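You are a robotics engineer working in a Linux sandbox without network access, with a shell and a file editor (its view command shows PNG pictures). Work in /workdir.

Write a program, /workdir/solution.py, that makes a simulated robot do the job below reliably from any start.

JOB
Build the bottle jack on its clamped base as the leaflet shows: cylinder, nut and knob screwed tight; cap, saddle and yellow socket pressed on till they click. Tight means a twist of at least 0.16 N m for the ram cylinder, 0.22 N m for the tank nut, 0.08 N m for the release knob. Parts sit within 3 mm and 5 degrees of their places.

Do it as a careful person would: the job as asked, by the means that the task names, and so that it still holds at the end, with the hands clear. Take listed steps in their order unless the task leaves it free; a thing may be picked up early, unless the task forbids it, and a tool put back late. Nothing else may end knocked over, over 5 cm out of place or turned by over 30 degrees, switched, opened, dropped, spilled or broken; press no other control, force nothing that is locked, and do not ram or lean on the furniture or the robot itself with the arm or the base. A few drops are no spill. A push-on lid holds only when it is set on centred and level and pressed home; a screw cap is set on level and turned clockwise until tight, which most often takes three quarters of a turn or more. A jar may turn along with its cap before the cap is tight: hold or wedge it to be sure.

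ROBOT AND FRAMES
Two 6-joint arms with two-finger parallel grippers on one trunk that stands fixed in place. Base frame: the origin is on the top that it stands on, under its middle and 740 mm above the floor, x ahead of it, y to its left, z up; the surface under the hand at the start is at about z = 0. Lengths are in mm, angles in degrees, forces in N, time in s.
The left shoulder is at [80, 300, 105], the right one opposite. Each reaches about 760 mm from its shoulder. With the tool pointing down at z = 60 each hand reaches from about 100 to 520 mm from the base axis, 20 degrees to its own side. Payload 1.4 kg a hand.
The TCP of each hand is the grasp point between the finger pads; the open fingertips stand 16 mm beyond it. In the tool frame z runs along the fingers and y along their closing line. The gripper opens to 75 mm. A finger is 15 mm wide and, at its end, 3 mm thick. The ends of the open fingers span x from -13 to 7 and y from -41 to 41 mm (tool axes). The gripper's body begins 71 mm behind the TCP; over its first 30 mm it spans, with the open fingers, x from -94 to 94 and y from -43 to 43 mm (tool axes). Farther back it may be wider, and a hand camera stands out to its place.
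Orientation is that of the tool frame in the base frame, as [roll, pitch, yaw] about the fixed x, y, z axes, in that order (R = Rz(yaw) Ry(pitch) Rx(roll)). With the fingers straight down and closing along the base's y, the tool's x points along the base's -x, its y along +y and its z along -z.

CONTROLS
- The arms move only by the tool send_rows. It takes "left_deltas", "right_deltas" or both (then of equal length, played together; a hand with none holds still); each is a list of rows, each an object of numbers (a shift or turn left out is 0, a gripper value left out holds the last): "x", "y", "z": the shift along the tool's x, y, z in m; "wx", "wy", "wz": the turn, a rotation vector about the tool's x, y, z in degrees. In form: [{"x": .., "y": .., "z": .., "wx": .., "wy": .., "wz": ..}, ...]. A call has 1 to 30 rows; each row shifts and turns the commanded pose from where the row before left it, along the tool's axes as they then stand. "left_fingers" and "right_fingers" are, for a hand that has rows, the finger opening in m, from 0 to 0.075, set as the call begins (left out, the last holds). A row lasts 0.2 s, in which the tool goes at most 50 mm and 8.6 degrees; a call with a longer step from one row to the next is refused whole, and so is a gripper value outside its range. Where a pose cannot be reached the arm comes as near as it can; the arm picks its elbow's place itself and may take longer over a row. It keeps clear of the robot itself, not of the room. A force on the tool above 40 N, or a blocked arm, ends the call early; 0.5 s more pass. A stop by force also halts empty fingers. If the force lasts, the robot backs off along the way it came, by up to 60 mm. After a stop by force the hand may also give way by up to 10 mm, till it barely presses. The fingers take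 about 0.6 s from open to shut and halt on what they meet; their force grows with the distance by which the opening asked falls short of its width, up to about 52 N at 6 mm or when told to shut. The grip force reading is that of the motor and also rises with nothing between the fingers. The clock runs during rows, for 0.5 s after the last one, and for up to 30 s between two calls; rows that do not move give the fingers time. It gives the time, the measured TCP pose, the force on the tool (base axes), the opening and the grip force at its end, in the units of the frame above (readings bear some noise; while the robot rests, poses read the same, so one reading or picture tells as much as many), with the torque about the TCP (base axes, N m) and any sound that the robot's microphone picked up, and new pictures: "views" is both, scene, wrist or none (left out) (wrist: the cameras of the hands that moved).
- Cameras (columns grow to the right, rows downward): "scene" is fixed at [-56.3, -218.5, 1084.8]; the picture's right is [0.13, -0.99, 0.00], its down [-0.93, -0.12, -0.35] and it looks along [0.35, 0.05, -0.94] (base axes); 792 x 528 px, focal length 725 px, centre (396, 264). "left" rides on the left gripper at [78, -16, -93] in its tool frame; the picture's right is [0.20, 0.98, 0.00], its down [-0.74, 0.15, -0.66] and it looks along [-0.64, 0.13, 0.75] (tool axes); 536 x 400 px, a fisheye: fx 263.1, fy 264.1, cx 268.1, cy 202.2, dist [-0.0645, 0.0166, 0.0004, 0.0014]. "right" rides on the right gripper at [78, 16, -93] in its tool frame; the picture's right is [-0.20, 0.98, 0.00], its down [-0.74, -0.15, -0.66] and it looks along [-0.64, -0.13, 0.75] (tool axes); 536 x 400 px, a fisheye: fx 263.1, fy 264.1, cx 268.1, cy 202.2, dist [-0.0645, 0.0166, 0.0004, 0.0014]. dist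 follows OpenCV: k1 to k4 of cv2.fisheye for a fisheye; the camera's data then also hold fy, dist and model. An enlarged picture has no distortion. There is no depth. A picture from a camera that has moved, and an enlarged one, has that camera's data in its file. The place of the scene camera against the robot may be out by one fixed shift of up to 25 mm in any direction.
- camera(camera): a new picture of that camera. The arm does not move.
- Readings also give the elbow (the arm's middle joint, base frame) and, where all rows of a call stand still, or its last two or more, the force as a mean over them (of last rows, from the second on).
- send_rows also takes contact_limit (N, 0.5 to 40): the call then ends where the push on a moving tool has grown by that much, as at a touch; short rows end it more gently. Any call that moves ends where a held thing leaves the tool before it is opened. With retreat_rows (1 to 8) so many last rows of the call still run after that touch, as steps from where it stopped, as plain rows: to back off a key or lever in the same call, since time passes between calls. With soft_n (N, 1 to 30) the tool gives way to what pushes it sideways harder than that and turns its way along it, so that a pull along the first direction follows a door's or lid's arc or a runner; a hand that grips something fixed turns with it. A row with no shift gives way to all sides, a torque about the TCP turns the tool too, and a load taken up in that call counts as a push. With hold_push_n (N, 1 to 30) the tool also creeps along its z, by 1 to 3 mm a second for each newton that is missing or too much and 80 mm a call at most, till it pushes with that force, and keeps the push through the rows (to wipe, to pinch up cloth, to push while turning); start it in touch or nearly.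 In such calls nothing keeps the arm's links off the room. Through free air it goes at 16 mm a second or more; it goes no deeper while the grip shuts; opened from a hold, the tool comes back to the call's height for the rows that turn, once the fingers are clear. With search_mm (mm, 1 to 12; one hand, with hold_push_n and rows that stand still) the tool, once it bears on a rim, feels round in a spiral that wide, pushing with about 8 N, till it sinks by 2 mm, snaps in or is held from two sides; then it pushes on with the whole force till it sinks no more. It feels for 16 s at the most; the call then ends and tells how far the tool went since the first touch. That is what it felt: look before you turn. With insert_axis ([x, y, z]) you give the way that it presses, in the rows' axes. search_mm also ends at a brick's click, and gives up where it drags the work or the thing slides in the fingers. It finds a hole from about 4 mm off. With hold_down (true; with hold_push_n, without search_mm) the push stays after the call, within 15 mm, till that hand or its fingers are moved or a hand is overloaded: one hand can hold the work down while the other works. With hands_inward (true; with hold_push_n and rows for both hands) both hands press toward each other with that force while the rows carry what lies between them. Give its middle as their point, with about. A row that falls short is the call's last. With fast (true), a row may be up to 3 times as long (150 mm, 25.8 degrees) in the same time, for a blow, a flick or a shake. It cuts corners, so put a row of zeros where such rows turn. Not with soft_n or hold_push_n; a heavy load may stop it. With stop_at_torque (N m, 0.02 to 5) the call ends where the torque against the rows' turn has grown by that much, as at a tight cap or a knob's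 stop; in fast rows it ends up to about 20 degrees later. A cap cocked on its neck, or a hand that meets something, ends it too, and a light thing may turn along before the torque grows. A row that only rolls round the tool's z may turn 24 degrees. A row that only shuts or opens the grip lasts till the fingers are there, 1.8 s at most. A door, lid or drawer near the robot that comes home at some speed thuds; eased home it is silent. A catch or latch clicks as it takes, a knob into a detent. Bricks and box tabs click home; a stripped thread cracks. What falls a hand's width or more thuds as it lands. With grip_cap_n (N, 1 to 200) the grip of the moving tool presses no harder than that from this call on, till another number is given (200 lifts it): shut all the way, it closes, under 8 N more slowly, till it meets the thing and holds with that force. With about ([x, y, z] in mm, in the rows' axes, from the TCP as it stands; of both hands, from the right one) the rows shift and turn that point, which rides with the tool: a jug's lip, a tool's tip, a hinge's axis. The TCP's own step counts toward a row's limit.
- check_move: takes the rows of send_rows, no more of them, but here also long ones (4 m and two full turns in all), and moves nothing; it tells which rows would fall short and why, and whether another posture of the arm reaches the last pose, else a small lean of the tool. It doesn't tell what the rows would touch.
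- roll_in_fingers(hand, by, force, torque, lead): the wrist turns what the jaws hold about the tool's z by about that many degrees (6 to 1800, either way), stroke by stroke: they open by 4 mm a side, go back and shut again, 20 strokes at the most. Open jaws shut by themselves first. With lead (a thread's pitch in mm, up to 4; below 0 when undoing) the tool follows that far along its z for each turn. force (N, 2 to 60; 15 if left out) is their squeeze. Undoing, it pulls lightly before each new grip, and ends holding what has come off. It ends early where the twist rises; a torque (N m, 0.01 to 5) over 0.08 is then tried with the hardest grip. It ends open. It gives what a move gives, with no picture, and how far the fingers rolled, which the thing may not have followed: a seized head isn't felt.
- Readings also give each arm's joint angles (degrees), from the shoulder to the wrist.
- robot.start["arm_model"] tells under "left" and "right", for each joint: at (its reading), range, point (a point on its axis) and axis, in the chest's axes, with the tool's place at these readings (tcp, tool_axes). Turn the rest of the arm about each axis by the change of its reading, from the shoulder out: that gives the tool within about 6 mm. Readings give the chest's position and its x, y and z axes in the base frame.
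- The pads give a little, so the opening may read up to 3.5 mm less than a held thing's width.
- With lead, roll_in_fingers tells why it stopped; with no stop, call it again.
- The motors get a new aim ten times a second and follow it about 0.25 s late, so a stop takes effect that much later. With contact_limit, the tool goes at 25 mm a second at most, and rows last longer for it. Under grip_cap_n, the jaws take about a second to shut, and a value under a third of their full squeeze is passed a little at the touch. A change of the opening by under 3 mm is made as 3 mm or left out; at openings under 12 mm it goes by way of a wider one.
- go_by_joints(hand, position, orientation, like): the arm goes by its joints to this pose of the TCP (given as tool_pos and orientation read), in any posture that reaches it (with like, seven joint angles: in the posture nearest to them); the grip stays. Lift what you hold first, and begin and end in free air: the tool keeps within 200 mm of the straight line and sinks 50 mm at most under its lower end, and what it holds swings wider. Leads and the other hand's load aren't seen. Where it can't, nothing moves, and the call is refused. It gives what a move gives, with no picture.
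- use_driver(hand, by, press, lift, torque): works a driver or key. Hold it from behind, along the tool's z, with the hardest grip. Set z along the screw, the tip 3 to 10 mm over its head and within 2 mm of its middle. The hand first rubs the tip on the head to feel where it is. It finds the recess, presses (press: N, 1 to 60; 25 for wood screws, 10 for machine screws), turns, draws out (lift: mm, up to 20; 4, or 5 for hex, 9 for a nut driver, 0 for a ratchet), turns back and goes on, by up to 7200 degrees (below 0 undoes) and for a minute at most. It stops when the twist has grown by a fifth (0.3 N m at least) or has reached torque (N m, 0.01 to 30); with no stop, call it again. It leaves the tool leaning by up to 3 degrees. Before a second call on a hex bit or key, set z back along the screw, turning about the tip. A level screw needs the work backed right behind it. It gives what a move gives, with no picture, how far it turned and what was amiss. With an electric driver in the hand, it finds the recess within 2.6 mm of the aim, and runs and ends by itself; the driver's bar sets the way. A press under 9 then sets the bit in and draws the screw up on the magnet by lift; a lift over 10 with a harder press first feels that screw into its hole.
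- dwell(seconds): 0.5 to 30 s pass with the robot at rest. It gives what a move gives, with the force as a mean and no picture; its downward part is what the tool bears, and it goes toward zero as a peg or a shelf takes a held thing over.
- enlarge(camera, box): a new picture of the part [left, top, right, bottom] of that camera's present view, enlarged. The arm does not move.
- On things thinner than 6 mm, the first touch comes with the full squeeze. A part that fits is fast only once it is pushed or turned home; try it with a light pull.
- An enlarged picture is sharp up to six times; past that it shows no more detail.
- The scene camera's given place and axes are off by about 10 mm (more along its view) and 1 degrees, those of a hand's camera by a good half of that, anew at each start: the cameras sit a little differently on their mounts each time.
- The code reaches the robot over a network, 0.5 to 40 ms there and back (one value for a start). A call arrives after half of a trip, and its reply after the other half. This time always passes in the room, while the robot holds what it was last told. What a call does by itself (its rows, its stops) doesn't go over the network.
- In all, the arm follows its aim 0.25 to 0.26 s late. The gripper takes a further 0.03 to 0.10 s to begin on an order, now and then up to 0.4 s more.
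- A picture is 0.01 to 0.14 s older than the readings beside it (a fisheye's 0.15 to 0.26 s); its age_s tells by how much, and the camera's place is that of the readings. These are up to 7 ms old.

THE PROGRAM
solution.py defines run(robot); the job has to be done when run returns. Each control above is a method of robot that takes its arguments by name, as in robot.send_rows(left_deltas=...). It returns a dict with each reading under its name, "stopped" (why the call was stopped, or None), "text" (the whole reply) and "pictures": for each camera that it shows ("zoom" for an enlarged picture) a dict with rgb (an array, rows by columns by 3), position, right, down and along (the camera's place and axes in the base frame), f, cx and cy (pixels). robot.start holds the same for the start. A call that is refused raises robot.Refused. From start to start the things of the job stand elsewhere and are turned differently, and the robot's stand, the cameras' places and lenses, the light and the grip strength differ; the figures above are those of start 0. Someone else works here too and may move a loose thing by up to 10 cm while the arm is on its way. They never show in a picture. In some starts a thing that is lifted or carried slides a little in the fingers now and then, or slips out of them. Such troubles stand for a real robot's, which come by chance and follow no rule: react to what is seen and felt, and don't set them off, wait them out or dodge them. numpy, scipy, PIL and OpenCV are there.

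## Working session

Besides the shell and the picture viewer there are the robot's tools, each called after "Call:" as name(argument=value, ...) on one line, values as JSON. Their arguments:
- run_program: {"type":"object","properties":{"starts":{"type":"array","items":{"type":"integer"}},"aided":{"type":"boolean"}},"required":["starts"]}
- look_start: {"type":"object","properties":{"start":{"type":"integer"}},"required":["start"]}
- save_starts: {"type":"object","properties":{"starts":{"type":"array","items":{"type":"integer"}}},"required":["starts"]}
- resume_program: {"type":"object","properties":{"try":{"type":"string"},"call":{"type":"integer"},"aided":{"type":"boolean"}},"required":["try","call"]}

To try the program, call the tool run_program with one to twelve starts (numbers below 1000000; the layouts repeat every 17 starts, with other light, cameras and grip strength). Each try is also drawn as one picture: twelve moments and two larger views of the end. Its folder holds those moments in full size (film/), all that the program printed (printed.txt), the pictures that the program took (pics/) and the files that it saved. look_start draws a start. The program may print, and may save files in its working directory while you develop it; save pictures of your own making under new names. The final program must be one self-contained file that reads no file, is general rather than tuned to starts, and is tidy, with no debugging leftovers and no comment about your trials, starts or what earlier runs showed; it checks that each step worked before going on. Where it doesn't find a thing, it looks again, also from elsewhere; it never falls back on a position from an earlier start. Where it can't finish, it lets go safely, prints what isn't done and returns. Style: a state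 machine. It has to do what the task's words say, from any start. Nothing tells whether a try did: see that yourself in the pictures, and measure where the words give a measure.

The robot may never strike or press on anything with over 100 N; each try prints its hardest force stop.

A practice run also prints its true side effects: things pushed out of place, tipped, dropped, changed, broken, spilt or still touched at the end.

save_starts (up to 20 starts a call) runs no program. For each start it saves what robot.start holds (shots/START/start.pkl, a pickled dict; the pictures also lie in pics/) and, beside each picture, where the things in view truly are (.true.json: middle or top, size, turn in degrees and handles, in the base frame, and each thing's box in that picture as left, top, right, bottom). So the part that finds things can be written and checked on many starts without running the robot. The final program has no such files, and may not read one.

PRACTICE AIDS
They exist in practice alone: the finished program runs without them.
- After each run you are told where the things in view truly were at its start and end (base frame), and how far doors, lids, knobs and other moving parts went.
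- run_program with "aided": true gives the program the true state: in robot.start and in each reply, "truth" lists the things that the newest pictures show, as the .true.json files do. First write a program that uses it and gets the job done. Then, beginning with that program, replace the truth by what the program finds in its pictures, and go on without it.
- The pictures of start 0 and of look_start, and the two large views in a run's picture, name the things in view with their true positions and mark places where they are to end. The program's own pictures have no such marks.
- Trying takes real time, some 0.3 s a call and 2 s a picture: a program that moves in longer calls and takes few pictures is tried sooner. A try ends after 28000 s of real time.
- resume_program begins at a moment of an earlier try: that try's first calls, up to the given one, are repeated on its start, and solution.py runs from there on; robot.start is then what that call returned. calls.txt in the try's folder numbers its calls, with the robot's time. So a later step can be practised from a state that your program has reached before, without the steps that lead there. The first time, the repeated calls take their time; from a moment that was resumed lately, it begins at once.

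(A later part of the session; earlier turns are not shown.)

```bash
cd /workdir; cat src/d_kin.py src/e_models.py src/f_rig.py
```

```text
# ---------------------------------------------------------------------------
# Arm kinematics. Joint angles are zero with the upper arm upright, the forearm
# ahead and the fingers down; both arms turn about the same axes.
# ---------------------------------------------------------------------------

ARM_FOOT = {"left": np.array([60.0, 300.0, 0.0]), "right": np.array([60.0, -300.0, 0.0])}
JOINT_POINTS = np.array([(0, 0, 64.1), (20, 0, 105), (20, 0, 369), (265, 0, 429), (265, 0, 355), (265, 0, 319.75)])
JOINT_AXES = np.array([EZ, EY, EY, EY, EX, EZ])
TOOL_AT_ZERO = pose((221, 0, 188.75), np.diag([-1.0, 1.0, -1.0]))
WRIST_IN_TOOL = np.array([-44.0, 0.0, -166.25])
JOINT_LOW = np.array([-148.0, -88.0, -88.0, -178.0, -88.0, -118.0])
JOINT_HIGH = np.array([148.0, 118.0, 85.0, -2.0, 88.0, 118.0])
JOINT_STIFFNESS = np.radians([80.0, 80.0, 80.0, 10.0, 10.0, 10.0])
GRAVITY = 9.81


def chain(hand, q):
    """Joint points, joint axes and the tool pose at these joint angles."""
    T, points, axes = pose(ARM_FOOT[hand]), [], []
    for point, axis, angle in zip(JOINT_POINTS, JOINT_AXES, q):
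        points.append(apply(T, point))
        axes.append(T[:3, :3] @ axis)
        R = rot(axis * angle)
        T = T @ pose(point - R @ point, R)
    return np.array(points), np.array(axes), T @ TOOL_AT_ZERO


def forward(hand, q):
    """The tool pose at these joint angles; q may be a stack."""
    q, T = np.radians(q), pose(ARM_FOOT[hand])
    for k, (point, axis) in enumerate(zip(JOINT_POINTS, JOINT_AXES)):
        angle, K = q[..., k, None, None], np.zeros((4, 4))
        K[:3, :3], K[:3, 3] = skew(axis), -skew(axis) @ point
        T = T @ (np.eye(4) + np.sin(angle) * K + (1 - np.cos(angle)) * (K @ K))
    return T @ TOOL_AT_ZERO


def joints_for(hand, T):
    """Joint angles for one tool pose or a stack of them; NaN where the arm is too short."""
    R = T[..., :3, :3]
    w = T[..., :3, 3] + R @ WRIST_IN_TOOL - ARM_FOOT[hand]
    yaw = np.arctan2(w[..., 1], w[..., 0])
    c, s = np.cos(yaw)[..., None], np.sin(yaw)[..., None]
    M = R * [-1, 1, -1]
    ahead, aside = c * M[..., 0, :] + s * M[..., 1, :], c * M[..., 1, :] - s * M[..., 0, :]
    pitch = np.arctan2(ahead[..., 2], M[..., 2, 2])
    r = np.hypot(w[..., 0], w[..., 1]) + 74 * np.sin(pitch) - 20
    z = w[..., 2] + 74 * np.cos(pitch) - 105
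    upper, fore, span = 264.0, math.hypot(245, 60), np.hypot(r, z)
    with np.errstate(invalid="ignore"):
        bend = np.arccos((span ** 2 - upper ** 2 - fore ** 2) / (2 * upper * fore))
    shoulder = np.arctan2(r, z) - np.arctan2(fore * np.sin(bend), upper + fore * np.cos(bend))
    elbow = bend - math.atan2(245, 60)
    return np.degrees(np.stack([yaw, shoulder, elbow, pitch - shoulder - elbow,
                                -np.arcsin(np.clip(aside[..., 2], -1, 1)),
                                np.arctan2(aside[..., 0], aside[..., 1])], -1))


def joint_margin(q):
    """Degrees left to the nearest joint limit or to the stretched elbow; below zero if out of reach."""
    margin = np.minimum(np.minimum(q - JOINT_LOW, JOINT_HIGH - q).min(-1), q[..., 2] + 58)
    return np.nan_to_num(margin, nan=-90.0)


def joint_leads(hand, q, force):
    """Degrees by which the aim must lead each soft joint for the tool to exert a force."""
    points, axes, tool = chain(hand, q)
    return np.cross(axes, tool[:3, 3] - points) @ force / 1000 / JOINT_STIFFNESS


def reading_pose(reply, hand):
    R = Rotation.from_euler("xyz", reply[hand + "_orientation"], degrees=True).as_matrix()
    return pose(reply[hand + "_tool_pos"], R)


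def rows_along(poses):
    """Rows for send_rows that lead from the first of these poses through the others."""
    rows = []
    for A, B in zip(poses, poses[1:]):
        step = inv(A) @ B
        values = np.r_[step[:3, 3] / 1000, rotvec(step)]
        rows.append({k: round(float(v), 6) for k, v in zip(("x", "y", "z", "wx", "wy", "wz"), values)})
    return rows


# ---------------------------------------------------------------------------
# The things of the job. A part's origin is the middle of its foot, z is its
# axis. The jack's origin is on the table under the ram, x toward the pump.
# ---------------------------------------------------------------------------

Z_TO_X = np.array([[0, 0, 1.0], [1, 0, 0], [0, 1, 0]])
Z_TO_Y = rot(EX * -90)


def jack_shape():
    arc = 5.73 * np.array([(math.cos(a), math.sin(a)) for a in np.linspace(0, math.pi, 7)])
    solids = [
        prism(rounded(-41.6, 113.6, -57.6, 49.6, 13.5), 2.3, 16.6, smooth=True),
        Hull(prism(rounded(-40, 112, -56, 48, 12), 10, 18).corners),
        Round(18.2, 26.6, 24.25, bore=16.43),
        Round(18.2, 33.75, 9.8, bore=4.12, at=(50, -40)),
        Round(18.2, 23.9, 10, at=(50, 34)),
        Round(23.9, 30.65, 5.71, at=(50, 34)),
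        Round(30.65, 32, 5.71, 4.34, at=(50, 34)),
        Round(18.2, 59.7, 10.94, bore=6.06, at=(92, -2)),
        prism(np.vstack([arc + (0, 78.35), (0, 23.8) - arc]), -2.8, 2.8, smooth=True, frame=pose((92, 28, 0), Z_TO_X)),
    ]
    for x in (-52, 124):
        solids += [prism(hexagon(12.93, (x, -34), 30), 25.25, 30.4), box(x - 19.3, x + 19.3, -43.3, -24.6, 18.2, 25)]
    return Shape(*solids)


@functools.lru_cache(maxsize=32)
def hand_shape(opening):
    """The fingers and the gripper's body in the tool frame."""
    solids = [Hull(box(-94, 5, -43, 43, -83, -60).corners), Hull(box(-73, -15, -29, 29, -200, -83).corners)]
    knee = [(6, 0.57, -11.75), (-30.4, 0.59, -11.75), (6, 7.7, -11.75), (-30.4, 7.7, -11.75)]
    tip = [(5.7, 0, 16), (-5.8, 0, 16), (5.7, 2.9, 16), (-5.8, 2.9, 16)]
    root = [(6.2, 0, -40), (-64, 0, -40), (6.2, 19.26, -40), (-64, 19.26, -40)]
    heel = [(x, y, z) for x in (6, -93) for y in (0, 24) for z in (-50, -65)]
    for side in (1, -1):
        for corners, lines in ((knee + tip, [(1, 5), (2, 6), (3, 7), (4, 5), (4, 6), (6, 7)]),
                               (knee + root, [(2, 6)]), (root + heel, [])):
            solids.append(Hull((np.array(corners) + (0, opening / 2, 0)) * (1, side, 1), lines))
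    return Shape(*solids)


def mouth(r, z, at):
    """The rim of a hole in a top face."""
    return Round(z - 0.01, z, r, at=at)


SHAPES = {
    "jack": jack_shape(),
    "knob": Shape(Round(0.5, 11.5, 3.97), Round(11.5, 14.55, 7.05), Round(14.55, 22.25, 4.5),
                  Round(22.25, 32, 11.85), Round(32, 33, 11.85, 11.05)),
    "cap": Shape(Round(0, 7.8, 9, bore=6), Round(7.8, 13.46, 9), Round(13.46, 15, 9, 7.5)),
    "seal": Shape(Round(0.2, 3.25, 29, bore=24.9)),
    "cylinder": Shape(Round(0, 7.6, 16, bore=12.47), Round(7.6, 102.2, 16, bore=12.47),
                      Round(102.2, 111.2, 16, bore=12.47), Round(111.2, 112, 16, 15.5, bore=12.47)),
    "ram": Shape(Round(0, 1.2, 10.9, 12), Round(1.2, 132.8, 12), Round(132.8, 134, 12, 10.9),
                 Round(134, 140.8, 6.95), Round(140.8, 142, 6.95, 5.75)),
    "tank": Shape(Round(0.15, 99.85, 28, bore=24.92)),
    "nut": Shape(Round(0.3, 9.6, 28, bore=16.4), prism(hexagon(43.5), 9.6, 22.7, bore=12.87)),
    "saddle": Shape(Round(0, 7.85, 15, bore=7.3), Round(7.85, 15, 15)),
    "plunger": Shape(Round(0, 1.5, 4.5, 5.95), Round(1.5, 58.5, 5.95), Round(58.5, 60, 5.95, 4.5)),
    "socket": Shape(Round(-32, 32, 9.55, bore=7.5, frame=pose((0, 0, 22.3), Z_TO_Y)), box(-9.1, -6.4, -14, 31.9, 0, 9.9),
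                    box(6.4, 9.1, -14, 31.9, 0, 9.9), box(-9.1, 9.1, -14, 31.9, 9.9, 13.1)),
    "rack": Shape(box(-32, 32, -93, 93, 0, 26), mouth(7, 26, (0, -65)), mouth(13, 26, (0, -7)), mouth(16.8, 26, (0, 59))),
    "rest": Shape(box(-40, 40, -36, 36, 0, 4), box(-40, 40, -16, -8, 4, 12), box(-40, 40, 8, 16, 4, 12)),
    "stand": Shape(box(-45, 45, -32, 32, 0, 6), box(-45, -5, -32, 32, 6, 22), box(14, 38, -32, 32, 6, 12),
                   mouth(4.4, 22, (-25, 0))),
    "leaflet": Shape(Hull([(-210, -94, 6), (210, -94, 6), (210, 56, 264), (-210, 56, 264), (-210, 100, 0), (210, 100, 0),
                           (-210, -94, 0), (210, -94, 0)], [(0, 1), (1, 2), (2, 3), (3, 0)])),
}


# ---------------------------------------------------------------------------
# Self-calibration: where the hands and cameras truly are, given the readings
# ---------------------------------------------------------------------------

LINK_MASSES = ((1, 1.47, 0.5), (2, 0.98, 0.5), (3, 0.47, 0.7), (4, 0.40, 0.8))
HAND_MASS = 0.7
FIRST_JOINT_PLAY = 0.11
JOINT_SCATTER = np.array([0.06, 0.035, 0.035, 0.05, 0.05, 0.05])


def gravity_torques(points, axes, tool, load):
    weights = [(k, mass, points[k] + (points[k + 1] - points[k]) * share) for k, mass, share in LINK_MASSES]
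    weights += [(5, HAND_MASS, apply(tool, (-40, 0, -85))), (5, load, tool[:3, 3])]
    torques = np.zeros(6)
    for k, mass, place in weights:
        arm = place - points[:k + 1]
        torques[:k + 1] += 9.81e-3 * mass * (arm[:, 0] * axes[:k + 1, 1] - arm[:, 1] * axes[:k + 1, 0])
    return torques


def turn_columns(points, axes, at):
    """The twist at a point for one degree about each of these axes."""
    return np.vstack([np.radians(np.cross(axes, at - points)).T, axes.T])


def twist_columns(R, origin, at):
    """The twist at a point for a unit twist along the axes R through an origin."""
    return np.hstack([np.vstack([R, np.zeros((3, 3))]), turn_columns(origin, R.T, at)])


def both(R):
    return np.kron(np.eye(2), R[:3, :3])


class Stance:
    """What is known of an arm at one moment, as read."""

    def __init__(self, hand, q, play=0.0, load=0.0):
        self.hand, self.q, self.play = hand, q, play
        self.torques = gravity_torques(*chain(hand, q), load)


class Rig:
    """Least-squares estimate of the jack's place and of the errors of arms and cameras.

    Each arm has joint offsets, a foot twist, joint flex and a camera twist, six numbers each.
    """

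    FIRST = {"scene": 3, "left": 9, "right": 33}

    def __init__(self, mounts):
        self.mounts = mounts
        arm_mean = np.r_[0, 0.4, 0.4, 0, 0, 0, 0, 0, -1.5, 0, -1.0, 0, 0, 0.036, 0.03, 0.25, 0.8, 2.0, np.zeros(6)]
        arm_sigma = np.r_[1.5, 0.7, 0.8, 2.5, 1.2, 3.5, 1, 1.2, 1.5, 0.3, 0.5, 0.1,
                          0.01, 0.008, 0.025, 0.08, 0.15, 0.6, 5, 5, 5, 0.5, 0.5, 0.5]
        self.mean = np.r_[350, 0, -90, np.zeros(6), arm_mean, arm_mean]
        self.sigma = np.r_[1000, 1000, 200, 18, 18, 18, 1, 1, 1, arm_sigma, arm_sigma]
        self.x, self.cov, self.sightings = self.mean.copy(), np.diag(self.sigma ** 2), []

    def errors(self, hand):
        return self.x[self.FIRST[hand]:][:24].reshape(4, 6)

    def jack(self):
        return pose((self.x[0], self.x[1], 0), rot(EZ * self.x[2]))

    def foot(self, hand):
        return twisted(pose(ARM_FOOT[hand]), self.errors(hand)[1]) @ pose(-ARM_FOOT[hand])

    def mount(self, hand):
        return twisted(self.mounts[hand], self.errors(hand)[3])

    def scene(self):
        return twisted(self.mounts["scene"], self.x[3:9])

    def true_joints(self, stance):
        offsets, _, flex, _ = self.errors(stance.hand)
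        return stance.q + offsets + flex * stance.torques + np.r_[stance.play, np.zeros(5)]

    def tool(self, stance):
        return self.foot(stance.hand) @ forward(stance.hand, self.true_joints(stance))

    def camera(self, stance):
        return self.scene() if stance is None else self.tool(stance) @ self.mount(stance.hand)

    def joints(self, hand, T):
        """Joint readings that bring the tool to about these true poses."""
        return joints_for(hand, inv(self.foot(hand)) @ T) - self.errors(hand)[0]

    def reading_for(self, hand, T, play, load):
        """The pose that the arm reads when its tool truly is at T."""
        wanted = joints_for(hand, inv(self.foot(hand)) @ T)
        q = wanted - self.errors(hand)[0]
        return forward(hand, q + wanted - self.true_joints(Stance(hand, q, play, load)))

    def camera_columns(self, stance, at):
        """How the estimate moves a point that rides with a camera, and that point's scatter."""
        J = np.zeros((6, len(self.x)))
        if stance is None:
            J[:, 3:9] = twist_columns(np.eye(3), self.scene()[:3, 3], at)
            return J, spreads(0.1, 0.1, 0.1, 0.02, 0.02, 0.02)
        points, axes, tool = chain(stance.hand, self.true_joints(stance))
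        foot = self.foot(stance.hand)
        joints = turn_columns(apply(foot, points), axes @ foot[:3, :3].T, at)
        tool = foot @ tool
        J[:, self.FIRST[stance.hand]:][:, :24] = np.hstack([
            joints, twist_columns(np.eye(3), ARM_FOOT[stance.hand], at), joints * stance.torques,
            twist_columns(tool[:3, :3], (tool @ self.mount(stance.hand))[:3, 3], at)])
        return J, (joints * JOINT_SCATTER ** 2) @ joints.T + spreads(0.12, 0.12, 0.12, 0.03, 0.03, 0.03)

    def expect_jack(self, stance):
        """The jack in a camera's frame, its dependence on the estimate, and its scatter."""
        jack, to_camera = self.jack(), inv(self.camera(stance))
        J, scatter = self.camera_columns(stance, jack[:3, 3])
        J[[0, 1, 5], [0, 1, 2]] = -1
        return to_camera @ jack, -both(to_camera) @ J, both(to_camera) @ scatter @ both(to_camera).T

    def expect_fingers(self, stance):
        """The tool in its own camera's frame, likewise."""
        mount, J = self.mount(stance.hand), np.zeros((6, len(self.x)))
        J[:, self.FIRST[stance.hand] + 18:][:, :6] = -both(inv(mount)) @ twist_columns(np.eye(3), mount[:3, 3], np.zeros(3))
        return inv(mount), J, spreads(0.1, 0.1, 0.3, 0.3, 0.3, 0.1)

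    def expect_thing(self, stance, T):
        """A thing at T in a camera's frame, and the doubt that the camera's own place adds."""
        to_camera = inv(self.camera(stance))
        J, scatter = self.camera_columns(stance, T[:3, 3])
        return to_camera @ T, both(to_camera) @ (J @ self.cov @ J.T + scatter) @ both(to_camera).T

    def prior(self, expect, stance):
        T, J, scatter = expect(stance)
        return T, 2 * (J @ self.cov @ J.T + scatter)

    def learn(self, expect, stance, fit):
        self.sightings.append({"expect": expect, "stance": stance, "fit": (fit.T, fit.info, fit.pull), "x": None})
        for _ in range(5):
            H, g = np.diag(self.sigma ** -2.0), self.mean / self.sigma ** 2
            for s in self.sightings:
                if s["x"] is None or np.abs(s["x"] - self.x).max() > 0.4:
                    (T, J, scatter), (seen, info, pull) = s["expect"](s["stance"]), s["fit"]
                    soften = np.linalg.inv(np.eye(6) + info @ scatter)
                    s.update(x=self.x, H=J.T @ soften @ info @ J,
                             g=J.T @ soften @ (info @ (twist_between(T, seen) + J @ self.x) + pull))
                H, g = H + s["H"], g + s["g"]
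            before, self.cov = self.x, np.linalg.inv(H)
            self.x = self.cov @ g
            if np.abs(before - self.x).max() < 0.4:
                break
```

```bash
cd /workdir; cat src/g_arm.py src/h_cell.py
```

```text
# ---------------------------------------------------------------------------
# Room to move
# ---------------------------------------------------------------------------

class Setback(Exception):
    """A step did not work out; the state machine looks again and goes on."""


def hand_spheres(opening):
    """Spheres (x, y, z, r in the tool frame) that fill the fingers, the body and the camera."""
    finger = np.array([
        (4, 1.5, 14.3, 1.8), (-4, 1.5, 14.3, 1.8), (3.5, 2, 8, 2.4), (-3, 2, 8, 2.4), (-9.5, 2, 8, 2.4),
        (3, 2.8, 0, 3.1), (-6, 2.8, 0, 3.1), (-15.5, 2.8, 0, 3.1), (2, 3.8, -10, 4.1), (-11, 3.8, -10, 4.1),
        (-23.5, 3.8, -10, 4.1), (0, 6, -22, 6.3), (-17, 6, -22, 6.3), (-34, 6, -22, 6.3),
        (-2, 9, -36, 9.3), (-24, 9, -36, 9.3), (-47, 9, -36, 9.3),
        (-5, 12, -53, 14), (-30, 12, -53, 14), (-56, 12, -53, 14), (-81, 12, -56, 14)])
    finger = finger + (0, opening / 2, 0, 0)
    body = [(x, y, -73, 14) for x in (-8, -32, -56, -80) for y in (-31, -10, 10, 31)]
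    rest = [(-44, 0, -105, 31), (-82, 0, -93, 20), (-44, 0, -140, 31), (-44, 0, -172, 36),
            (85, 16, -104, 21), (85, -16, -104, 21), (45, 0, -110, 16), (10, 0, -114, 14)]
    return np.vstack([finger, finger * (1, -1, 1, 1), body, rest])


def part_spheres(name, T):
    """Points spread over a part's surface, as spheres."""
    rows = SHAPES[name].rows
    rims, axes = rows[rows[:, 6] == 0], rows[rows[:, 6] > 0]
    rims = rims[::len(rims) // 60 + 1]
    depth = np.minimum(axes[:, :3] - SHAPES[name].low, SHAPES[name].high - axes[:, :3]).min(1)
    axes = axes[depth > axes[:, 6] - 0.1][::4]
    return np.c_[apply(T, np.vstack([rims, axes])[:, :3]), np.r_[rims[:, 6], axes[:, 6]]]


def link_spheres(hand, q):
    """Spheres that fill an arm's links, from its foot to its wrist; q may be a stack."""
    q = np.radians(np.atleast_2d(q))
    out = np.stack([np.cos(q[:, 0]), np.sin(q[:, 0]), 0 * q[:, 0]], 1)

    def offset(angle, ahead, up):
        c, s = np.cos(angle)[:, None], np.sin(angle)[:, None]
        return out * (ahead * c + up * s) + EZ * (up * c - ahead * s)

    shoulder = ARM_FOOT[hand] + offset(0 * q[:, 0], 20, 105)
    elbow = shoulder + offset(q[:, 1], 0, 264)
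    knuckle, wrist = (elbow + offset(q[:, 1] + q[:, 2], ahead, 60) for ahead in (40, 245))
    pitch = q[:, 1:4].sum(1)
    spheres = [(ARM_FOOT[hand] + 35 * EZ + 0 * out, 42), (shoulder - 12 * out - 12 * EZ, 50)]
    spheres += [(shoulder + (elbow - shoulder) * t, 34) for t in (0.15, 0.32, 0.5, 0.68, 0.85)] + [(elbow, 48)]
    spheres += [(knuckle + (wrist - knuckle) * t, 38) for t in (0, 0.25, 0.5, 0.75, 1)]
    spheres += [(wrist + offset(pitch, 45, -35), 36), (wrist + offset(pitch, 70, -74), 38)]
    return np.stack([np.c_[centre, np.full(len(q), r)] for centre, r in spheres], 1)


MAST = np.array([(0, 0, 20, 52)] + [(-0.4 * z, 0, 70 + z, 30) for z in range(0, 500, 35)]
                + [(-190, 0, z, 35) for z in range(560, 760, 50)] + [(-130, y, 740, 70) for y in (-45, 45)])
WAYS_OUT = unit([(0, 0, -1), (-0.8, 0, -1), (1, 0, -0.25)])


def sphere_gaps(centres, radii, others):
    flat = centres.reshape(-1, 3)
    return (cdist(flat, others[:, :3]) - others[:, 3]).min(1).reshape(centres.shape[:-1]) - radii


def glide(A, B, step):
    """Poses on the straight way from A to B, at most `step` mm apart."""
    way = twist_between(A, B)
    n = max(1, math.ceil(norm(way[:3]) / step), math.ceil(norm(way[3:]) / 6))
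    return [twisted(A, way * (k + 1) / n) for k in range(n)]


class Arm:
    """One arm: its readings, its true pose, and its moves."""

    def __init__(self, cell, hand):
        self.cell, self.hand = cell, hand
        self.play, self.load = 0.0, 0.0
        self.held, self.grip = None, None
        self.aim, self.q = self.reading(), joints_for(hand, self.reading())

    def value(self, key):
        return self.cell.reply[f"{self.hand}_{key}"]

    def reading(self):
        return reading_pose(self.cell.reply, self.hand)

    def note_reply(self):
        q = joints_for(self.hand, self.reading())
        self.play = float(np.clip(self.play - (q[0] - self.q[0]), -FIRST_JOINT_PLAY, FIRST_JOINT_PLAY))
        self.q = q

    def stance(self):
        return Stance(self.hand, self.q, self.play, self.borne())

    def borne(self):
        """The mass that the arm bears, less what it presses down with."""
        return self.load - (self.push() / GRAVITY if self.push() > 3 else 0)

    def tool(self):
        return self.cell.rig.tool(self.stance())

    def joints(self, T):
        return self.cell.rig.joints(self.hand, T)

    def margin(self, T):
        return joint_margin(self.joints(T))

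    def other(self):
        return self.cell.arms[HANDS[1 - HANDS.index(self.hand)]]

    def spheres(self):
        spheres = hand_spheres(self.value("gripper_width"))
        return spheres if self.held is None else np.vstack([spheres, part_spheres(self.held, self.grip)])

    def clearance(self, T, spheres, ignore=(), other_arm=True):
        """For each tool pose, the least gap of the arm and these tool spheres to all that is around."""
        q = self.joints(T)
        links = link_spheres(self.hand, np.nan_to_num(q))
        centres = spheres[:, :3] @ T[:, :3, :3].transpose(0, 2, 1) + T[:, None, :3, 3]
        own = np.linalg.norm(centres[:, :, None] - links[:, None, :7, :3], axis=3) - links[:, None, :7, 3]
        least = (own.min(2) - spheres[:, 3]).min(1) - 8
        centres = np.concatenate([centres, links[:, 4:, :3]], 1)
        radii = np.r_[spheres[:, 3], links[0, 4:, 3]]
        radii = radii + np.clip((radii - 6) * 0.35, 0, 8)
        others = self.other().body() if other_arm else np.zeros((0, 4))
        gaps = sphere_gaps(centres, radii + 8, np.vstack([MAST, others]))
        gaps = np.minimum(gaps, (centres[..., 2] - radii) * np.where(radii > 5, 1, 4))
        for name, (shape, place, spare) in self.cell.obstacles().items():
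            if name not in ignore:
                gaps = np.minimum(gaps, shape.distance(apply(inv(place), centres), radii + 30) - radii - spare)
        return np.minimum(least, gaps.min(1))

    def body(self):
        spheres = self.spheres()
        spheres = spheres[spheres[:, 3] > 3]
        return np.vstack([link_spheres(self.hand, self.q)[0], np.c_[apply(self.tool(), spheres[:, :3]), spheres[:, 3] + 8]])

    # -- moves ---------------------------------------------------------------

    def send(self, aims=(), rest=2, fingers=None, **options):
        """Lead the arm's aim through these poses."""
        if fingers is not None:
            options[self.hand + "_fingers"] = float(np.clip(fingers, 0, 75)) / 1000
        aims = [self.aim, *aims]
        margins = joint_margin(joints_for(self.hand, np.array(aims)))
        if margins.min() < min(-2, margins[0] - 0.5):
            raise Setback("a pose is out of reach")
        rows, self.aim = rows_along(aims) + [{}] * rest, aims[-1]
        for k in range(0, len(rows), 30):
            stopped = self.cell.call("send_rows", **{self.hand + "_deltas": rows[k:k + 30]}, **options)["stopped"]
            if stopped:
                self.aim = self.reading()
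                raise Setback(stopped)

    def reading_for(self, T):
        return self.cell.rig.reading_for(self.hand, T, self.play, self.borne())

    def aim_for(self, T, press=0.0):
        """The aim that keeps the tool at a true pose while it bears its load and presses down with this force."""
        load = self.load - press / GRAVITY
        q = joints_for(self.hand, self.cell.rig.reading_for(self.hand, T, self.play, load))
        if not np.isfinite(q).all():
            raise Setback("a pose is out of reach")
        return forward(self.hand, q + joint_leads(self.hand, q, GRAVITY * load * EZ))

    def lead(self):
        """How far the aim lies beyond where the soft joints have got to."""
        return twist_between(self.reading(), self.aim)

    def forget_lag(self, share):
        """Draw the aim on record toward the reading, since the robot shifts its own aim when it grips."""
        self.aim = twisted(self.aim, share * twist_between(self.aim, self.aim_for(self.tool())))

    def line(self, goal, step=20.0, lead=1.0, **options):
        """Go straight to a true tool pose, by at most `step` mm a row, keeping this share of the lag."""
        lag = twist_between(self.aim_for(self.tool()), self.aim)
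        self.send(glide(self.aim, twisted(self.aim_for(goal), lag * lead), step), **options)

    def press(self, T, force, **options):
        """Press down with a force on what holds the tool at this true pose."""
        self.send(glide(self.aim, self.aim_for(T, force), 6), **options)

    def relax(self):
        """Stop pressing on whatever the tool touches."""
        self.press(self.tool(), 0)

    def nudge(self, goal, point, **options):
        """Move so that a point riding with the tool gets to where the goal puts it; small turns are let be."""
        tool = self.tool()
        turn = twist_between(tool, goal)[3:]
        R = rot(turn * (norm(turn) > 0.7)) @ tool[:3, :3]
        self.line(pose(apply(goal, point) - R @ point, R), 6, **options)

    def settle(self, goal, tolerance=0.9, tries=6):
        """Work the joints' friction out of the tool's place; height counts for less."""
        for _ in range(tries):
            if norm((goal - self.tool())[:3, 3] * (1, 1, 0.7)) < tolerance:
                break
            self.nudge(goal, np.zeros(3))

    def push(self):
        """The force with which the tool presses down."""
        force = self.cell.reply.get(self.hand + "_mean force") or self.value("ft_force")
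        return force[2] + GRAVITY * self.load

    def twist(self, readings=1):
        """The torque with which the tool turns clockwise, seen from above."""
        values = [self.value("wrist_torque")[2]]
        values += [self.cell.call("dwell", seconds=0.5)[self.hand + "_wrist_torque"][2] for _ in range(readings - 1)]
        return float(np.mean(values))

    def jaws(self, opening, squeeze=200):
        self.send(rest=3, fingers=opening, grip_cap_n=squeeze)
        return self.value("gripper_width")

    def way_is_clear(self, q0, q1, spheres, ends, wanted):
        """Whether the joint-space line keeps the wanted gap, which may taper to that at the route's ends."""
        n = int(np.abs((q1 - q0) * (1, 1, 1, 0.6, 0.5, 0.3)).max() / 2) + 2
        qs = q0 + np.outer(np.linspace(0, 1, n), q1 - q0)
        rig = self.cell.rig
        T = rig.foot(self.hand) @ forward(self.hand, qs + rig.errors(self.hand)[0])
        needed = np.min([gap - 1.5 + 0.12 * np.linalg.norm(T[:, :3, 3] - at, axis=1) for at, gap in ends], 0)
        return bool((self.clearance(T, spheres) > np.minimum(needed, wanted)).all())

    def route(self, goal):
        """Joint waypoints from here to a true tool pose, or None."""
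        q0, q1, spheres = self.q, joints_for(self.hand, self.reading_for(goal)), self.spheres()
        if joint_margin(q1) < -0.5:
            return None
        T = np.array([self.tool(), goal])
        ends = list(zip(T[:, :3, 3], self.clearance(T, spheres)))

        def folded(q, by):
            back = np.clip(q[1] + 10, -0.4 * by, 0.6 * by)
            return np.clip(q - (0, back, by - back, 0, 0, 0), np.maximum(JOINT_LOW, (-999, -999, -56, -999, -999, -999)), JOINT_HIGH)

        lifts = sorted(((a, b) for a in (0, 10, 22, 36, 52) for b in (0, 10, 22, 36, 52)), key=sum)
        options = [[folded(q0, a)] * (a > 0) + [folded(q1, b)] * (b > 0) for a, b in lifts]
        high = [np.r_[q[0], -12, -22, -8, 0, q[5] / 2] for q in (q0, q1)]
        options += [[folded(q0, a)] + high + [folded(q1, b)] for a in (0, 15, 35) for b in (0, 15, 35)]
        known = {}
        for wanted in (28, 12):
            for vias in options:
                path = [q0] + vias + [q1]
                for a, b in zip(path, path[1:]):
                    key = wanted, a.tobytes(), b.tobytes()
                    if key not in known:
                        known[key] = self.way_is_clear(a, b, spheres, ends, wanted)
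                    if not known[key]:
                        break
                else:
                    return path
        return None

    def travel(self, goal):
        """Go to a true tool pose by a way that is clear of everything known."""
        path = self.route(goal)
        if path is None:
            raise Setback("no clear way for the arm")
        fine = np.vstack([np.linspace(a, b, int(np.abs(b - a).max() * 3) + 2) for a, b in zip(path, path[1:])])
        poses = forward(self.hand, fine)
        shifts = np.linalg.norm(np.diff(poses[:, :3, 3], axis=0), axis=1)
        turns = np.degrees(np.linalg.norm(np.diff(poses[:, :3, :3], axis=0), axis=(1, 2)) / math.sqrt(2))
        effort = np.r_[0, np.cumsum(np.maximum(shifts / 40, turns / 7.4))]
        marks = np.linspace(0.4, effort[-1] - 0.3, math.ceil(effort[-1]) + 1) if effort[-1] > 1 else []
        picks = np.r_[0, np.searchsorted(effort, marks), len(poses) - 1].astype(int)
        weight = GRAVITY * self.load * EZ
        self.send([forward(self.hand, q + joint_leads(self.hand, q, weight)) for q in fine[picks[1:]]])
        self.forget_lag(0.3)

    def withdraw(self):
        """Draw the hand back from whatever it is close to, by the straight way that leaves most room."""
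        tool, spheres, options = self.tool(), self.spheres(), []
        inward = unit((ARM_FOOT[self.hand] - tool[:3, 3]) * (1, 1, 0))
        for way in [tool[:3, :3] @ way for way in WAYS_OUT] + [EZ, unit(EZ + inward), unit(EZ - inward)]:
            poses = np.array([shifted(tool, way * reach) for reach in range(0, 130, 5)])
            margins = self.margin(poses)
            poses = poses[np.minimum.accumulate(margins) >= min(1, margins[0])]
            gaps = self.clearance(poses, spheres)
            merits = np.minimum(gaps, 18) + 8 * np.minimum(np.minimum.accumulate(gaps), 3) - 0.1 * np.arange(len(poses))
            options.append((merits.max(), poses[merits.argmax()]))
        self.line(max(options, key=lambda option: option[0])[1], step=8, lead=0.5)

    def rise(self, height):
        """Lift the tool straight up to a height, leaning it outward where the wrist needs that."""
        poses = [self.reading()]
        while poses[-1][2, 3] < height:
            T = shifted(poses[-1], 12 * EZ)
            axis = np.cross(unit((T[:3, 3] - ARM_FOOT[self.hand]) * (1, 1, 0)), EZ)
            leaned = [twisted(T, np.r_[0, 0, 0, axis * lean]) for lean in range(9)]
            poses.append(next((T for T in leaned if joint_margin(joints_for(self.hand, T)) > 2), leaned[4]))
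        self.send(poses[1:], 0)

    def park(self):
        """Fold the arm up on its own side, out of the other's way."""
        q = np.array([55.0 if self.hand == "left" else -55.0, -25, -10, -8, 0, 0])
        if np.abs(self.q - q).max() > 8:
            self.travel(self.cell.rig.tool(Stance(self.hand, q)))


# ---------------------------------------------------------------------------
# The work cell: robot, cameras and what is known of the things
# ---------------------------------------------------------------------------

WALL = Shape(Hull(box(-1500, 1500, 385, 600, 0, 1500).corners, [(0, 1), (2, 6)]))
PIXELS_PER_MM = 6.0
FREE_VIEW = unit((0, -0.36, 1))


class Cell:
    def __init__(self, robot):
        self.robot, self.reply = robot, robot.start
        self.lenses = robot.start["pictures"]
        mounts = {hand: inv(reading_pose(self.reply, hand)) @ camera_pose(self.lenses[hand]) for hand in HANDS}
        self.rig = Rig(dict(mounts, scene=camera_pose(self.lenses["scene"])))
        self.arms = {hand: Arm(self, hand) for hand in HANDS}
        self.things, self.built, self.heard = {}, {}, []

    def call(self, control, **arguments):
        try:
            self.reply = getattr(self.robot, control)(**arguments)
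        except self.robot.Refused as why:
            raise Setback(f"the robot refused a move ({why})") from None
        for arm in self.arms.values():
            arm.note_reply()
        self.heard += re.findall(r"snap|click|pop|crack|thud", " ".join(re.findall(r"heard:.*", self.reply["text"])))
        trace(self, control, arguments)  # dev
        return self.reply

    def obstacles(self):
        """Shape, pose and extra berth of all that the arms must keep off."""
        known = {name: (SHAPES[name], T, 8 if name == "leaflet" else 0) for name, T in self.things.items()}
        if "jack" in self.things:
            known["wall"] = WALL, self.things["jack"], 0
        return known

    # -- pictures ------------------------------------------------------------

    def stance(self, camera):
        return self.arms[camera].stance() if camera in HANDS else None

    def pixels(self, camera, X):
        """Where points of the camera's frame lie in its plain picture."""
        lens = self.lenses[camera]
        xy = X[:, :2] / np.maximum(X[:, 2:], 1.0)
        if lens.get("model") == "fisheye":
            r = np.linalg.norm(xy, axis=1, keepdims=True) + 1e-9
            angle = np.arctan(r)
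            xy = xy / r * angle * np.polyval(np.r_[lens["dist"][::-1], 1], angle ** 2)
        return xy * (lens["f"], lens.get("fy", lens["f"])) + (lens["cx"], lens["cy"])

    def shoot(self, camera, points=None):
        """An enlarged picture that takes in these points of the base frame, or the camera's free view."""
        size = np.array(self.lenses[camera]["rgb"].shape[1::-1])
        sharpest = math.inf
        if points is not None:
            X = apply(inv(self.rig.camera(self.stance(camera))), points)
            uv, sharpest = np.clip(self.pixels(camera, X), 0, size), PIXELS_PER_MM * max(X[:, 2].mean(), 50)
            middle, half = (uv.min(0) + uv.max(0)) / 2, np.maximum(np.ptp(uv, axis=0) / 2, size[1] / 13)
            frame = np.r_[np.maximum(middle - half, 0), np.minimum(middle + half, size)]
        else:
            frame = np.tile(size, 2) * ((0.2, 0.08, 0.8, 0.62) if camera in HANDS else (0, 0, 1, 1))
        picture = Picture(self.robot.enlarge(camera=camera, box=[int(v) for v in frame])["pictures"]["zoom"], sharpest)
        picture.camera, picture.stance = camera, None
        if camera in HANDS:
            arm = self.arms[camera]
            q = joints_for(camera, picture.told @ inv(self.rig.mounts[camera]))
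            picture.stance = Stance(camera, q, arm.play, arm.load)
        return picture

    def cover(self, picture, ignore=()):
        """A test for which points of a picture's frame lie behind the fingers or other known things."""
        to_camera = inv(self.rig.camera(picture.stance))
        covers = [(SHAPES[name], inv(to_camera @ T), -0.3) for name, T in self.things.items() if name not in ignore]
        if picture.camera in HANDS:
            arm, mount = self.arms[picture.camera], self.rig.mount(picture.camera)
            if "hand" not in ignore:
                covers.append((hand_shape(round(arm.value("gripper_width"))), mount, 0.5))
            if arm.held is not None and arm.held not in ignore:
                covers.append((SHAPES[arm.held], inv(arm.grip) @ mount, 0.6))

        def hidden(X):
            hit = np.zeros(len(X), bool)
            for shape, back, margin in covers:
                Y, eye = apply(back, X), back[:3, 3]
                near = np.linalg.norm(np.cross(unit(Y - eye), shape.middle - eye), axis=1) < shape.radius + 2
                if near.any():
                    hit[near] |= shape.hides(Y[near], eye, margin)
            return hit

        return hidden

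    def viewpoints(self, arm, target, distances, slants):
        """Tool poses, clear of everything, from which the hand's camera sees a point beside its fingers."""
        looks = np.array([rot(EZ * turn) @ rot(EY * (180 - slant)) @ rot(EZ * roll) @ swing(FREE_VIEW, EZ)
                          for slant in slants for turn in range(0, 360, 30) for roll in range(0, 360, 30)])
        T = np.tile(np.eye(4), (len(distances), len(looks), 1, 1))
        T[..., :3, :3] = looks
        T[..., :3, 3] = target - np.array(distances)[:, None, None] * (looks @ FREE_VIEW)
        T = T.reshape(-1, 4, 4) @ inv(self.rig.mount(arm.hand))
        T = T[arm.margin(T) > 4]
        return T[arm.clearance(T, arm.spheres()) > 30] if len(T) else T

    def sight(self, camera, name, T, cov, picture=None):
        """A thing's pose as one camera sees it, given where it should be; None if it is not there."""
        shape = SHAPES[name]
        spare = 3 + 2.5 * np.sqrt(cov.diagonal()[:3])
        picture = picture or self.shoot(camera, apply(T, shape.corners) + unit(
            (shape.corners - shape.middle) @ T[:3, :3].T) * spare)
        guess, doubt = self.rig.expect_thing(picture.stance, T)
        eye = self.rig.camera(picture.stance)
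        fit = Fit(picture, shape, guess, 2 * doubt + both(eye).T @ cov @ both(eye), self.cover(picture, [name])).search()
        log("sight", camera, name, fit.score, fit.share, twist_between(T, eye @ fit.T))  # dev
        keep(picture, name, fit)  # dev
        return eye @ fit.T if fit.score > 0.42 and fit.share > 0.15 else None

    def sight_held(self, arm, slide, pivot):
        """Measure how a hand holds its part, which may have slid (mm) and pivoted (degrees) between the pads."""
        shape, mount = SHAPES[arm.held], self.rig.mount(arm.hand)
        picture = self.shoot(arm.hand, apply(arm.tool() @ arm.grip, shape.corners + unit(shape.corners - shape.middle) * (2 + slide)))
        lever = both(mount).T @ twist_columns(np.eye(3), 4 * EZ, arm.grip[:3, 3])
        cov = lever @ spreads(slide, 0.4, slide, 0.5, pivot, 0.5) @ lever.T
        variants = [inv(mount) @ pose(4 * EZ, rot(EY * a)) @ pose(-4 * EZ) @ arm.grip
                    for a in sorted(range(-3 * int(pivot / 1.2), 3 * int(pivot / 1.2) + 1, 3), key=abs)]
        fit = Fit(picture, shape, variants[0], cov, self.cover(picture, [arm.held])).search(variants)
        log("held", arm.held, fit.score, fit.share, twist_between(arm.tool() @ arm.grip, arm.tool() @ mount @ fit.T))  # dev
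        keep(picture, arm.held + "_held", fit)  # dev
        if fit.score > 0.42:
            arm.grip = mount @ fit.T
        return fit.score > 0.42

    # -- calibration ---------------------------------------------------------

    def sight_fingers(self, arm):
        """Measure where the hand's camera sits against its fingers."""
        opening = arm.value("gripper_width")
        picture = self.shoot(arm.hand, apply(arm.tool(), [(0, side * (opening / 2 + 22), z)
                                                           for side in (1, -1) for z in (28, -25)]))
        guess, cov = self.rig.prior(self.rig.expect_fingers, picture.stance)
        nearer = unit(guess[:3, 3]) * min(6.0, math.sqrt(cov[2, 2]))
        fit = Fit(picture, hand_shape(opening), guess, cov).search([shifted(guess, nearer * k) for k in (0, -1, 1)], 5)
        log("fingers", arm.hand, opening, fit.score, twist_between(guess, fit.T))  # dev
        if fit.score > 0.55:
            self.rig.learn(self.rig.expect_fingers, picture.stance, fit)
        return fit.score > 0.55

    def sight_jack(self, camera, picture=None):
        """Measure a camera's pose against the jack's base, and learn from it."""
        picture = picture or self.shoot(camera, apply(self.rig.jack(), JACK_FRAME))
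        guess, cov = self.rig.prior(self.rig.expect_jack, picture.stance)
        cov = cov + spreads(1, 1, 1, 0.2, 0.2, 0.2)
        sight = unit(guess[:3, 3])
        depth, roll = math.sqrt(sight @ cov[:3, :3] @ sight), math.sqrt(sight @ cov[3:, 3:] @ sight)
        variants = [twisted(guess, np.r_[sight * a, sight * b]) for a in ((0, -12, 12) if depth > 6 else (0,))
                    for b in ((0, -3.5, 3.5, -7, 7) if roll > 2 else (0,))]
        fit = Fit(picture, SHAPES["jack"], guess, cov, self.cover(picture, ["jack"])).search(variants)
        good = fit.score > 0.5 and fit.share > 0.25
        log("jack", camera, fit.score, fit.share, twist_between(guess, fit.T))  # dev
        keep(picture, "jack", fit)  # dev
        if good:
            self.rig.learn(self.rig.expect_jack, picture.stance, fit)
            self.things["jack"] = self.rig.jack()
            self.things.update({name: self.rig.jack() @ T for name, T in self.built.items()})
            return self.rig.camera(picture.stance) @ fit.T
        return None


JACK_FRAME = np.array([(-75, -45, 0), (-75, -25, 25), (-45, 55, 0), (118, 55, 0), (148, -25, 25), (148, -45, 0),
                       (118, -65, 0), (-45, -65, 0), (92, 28, 90)])
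```

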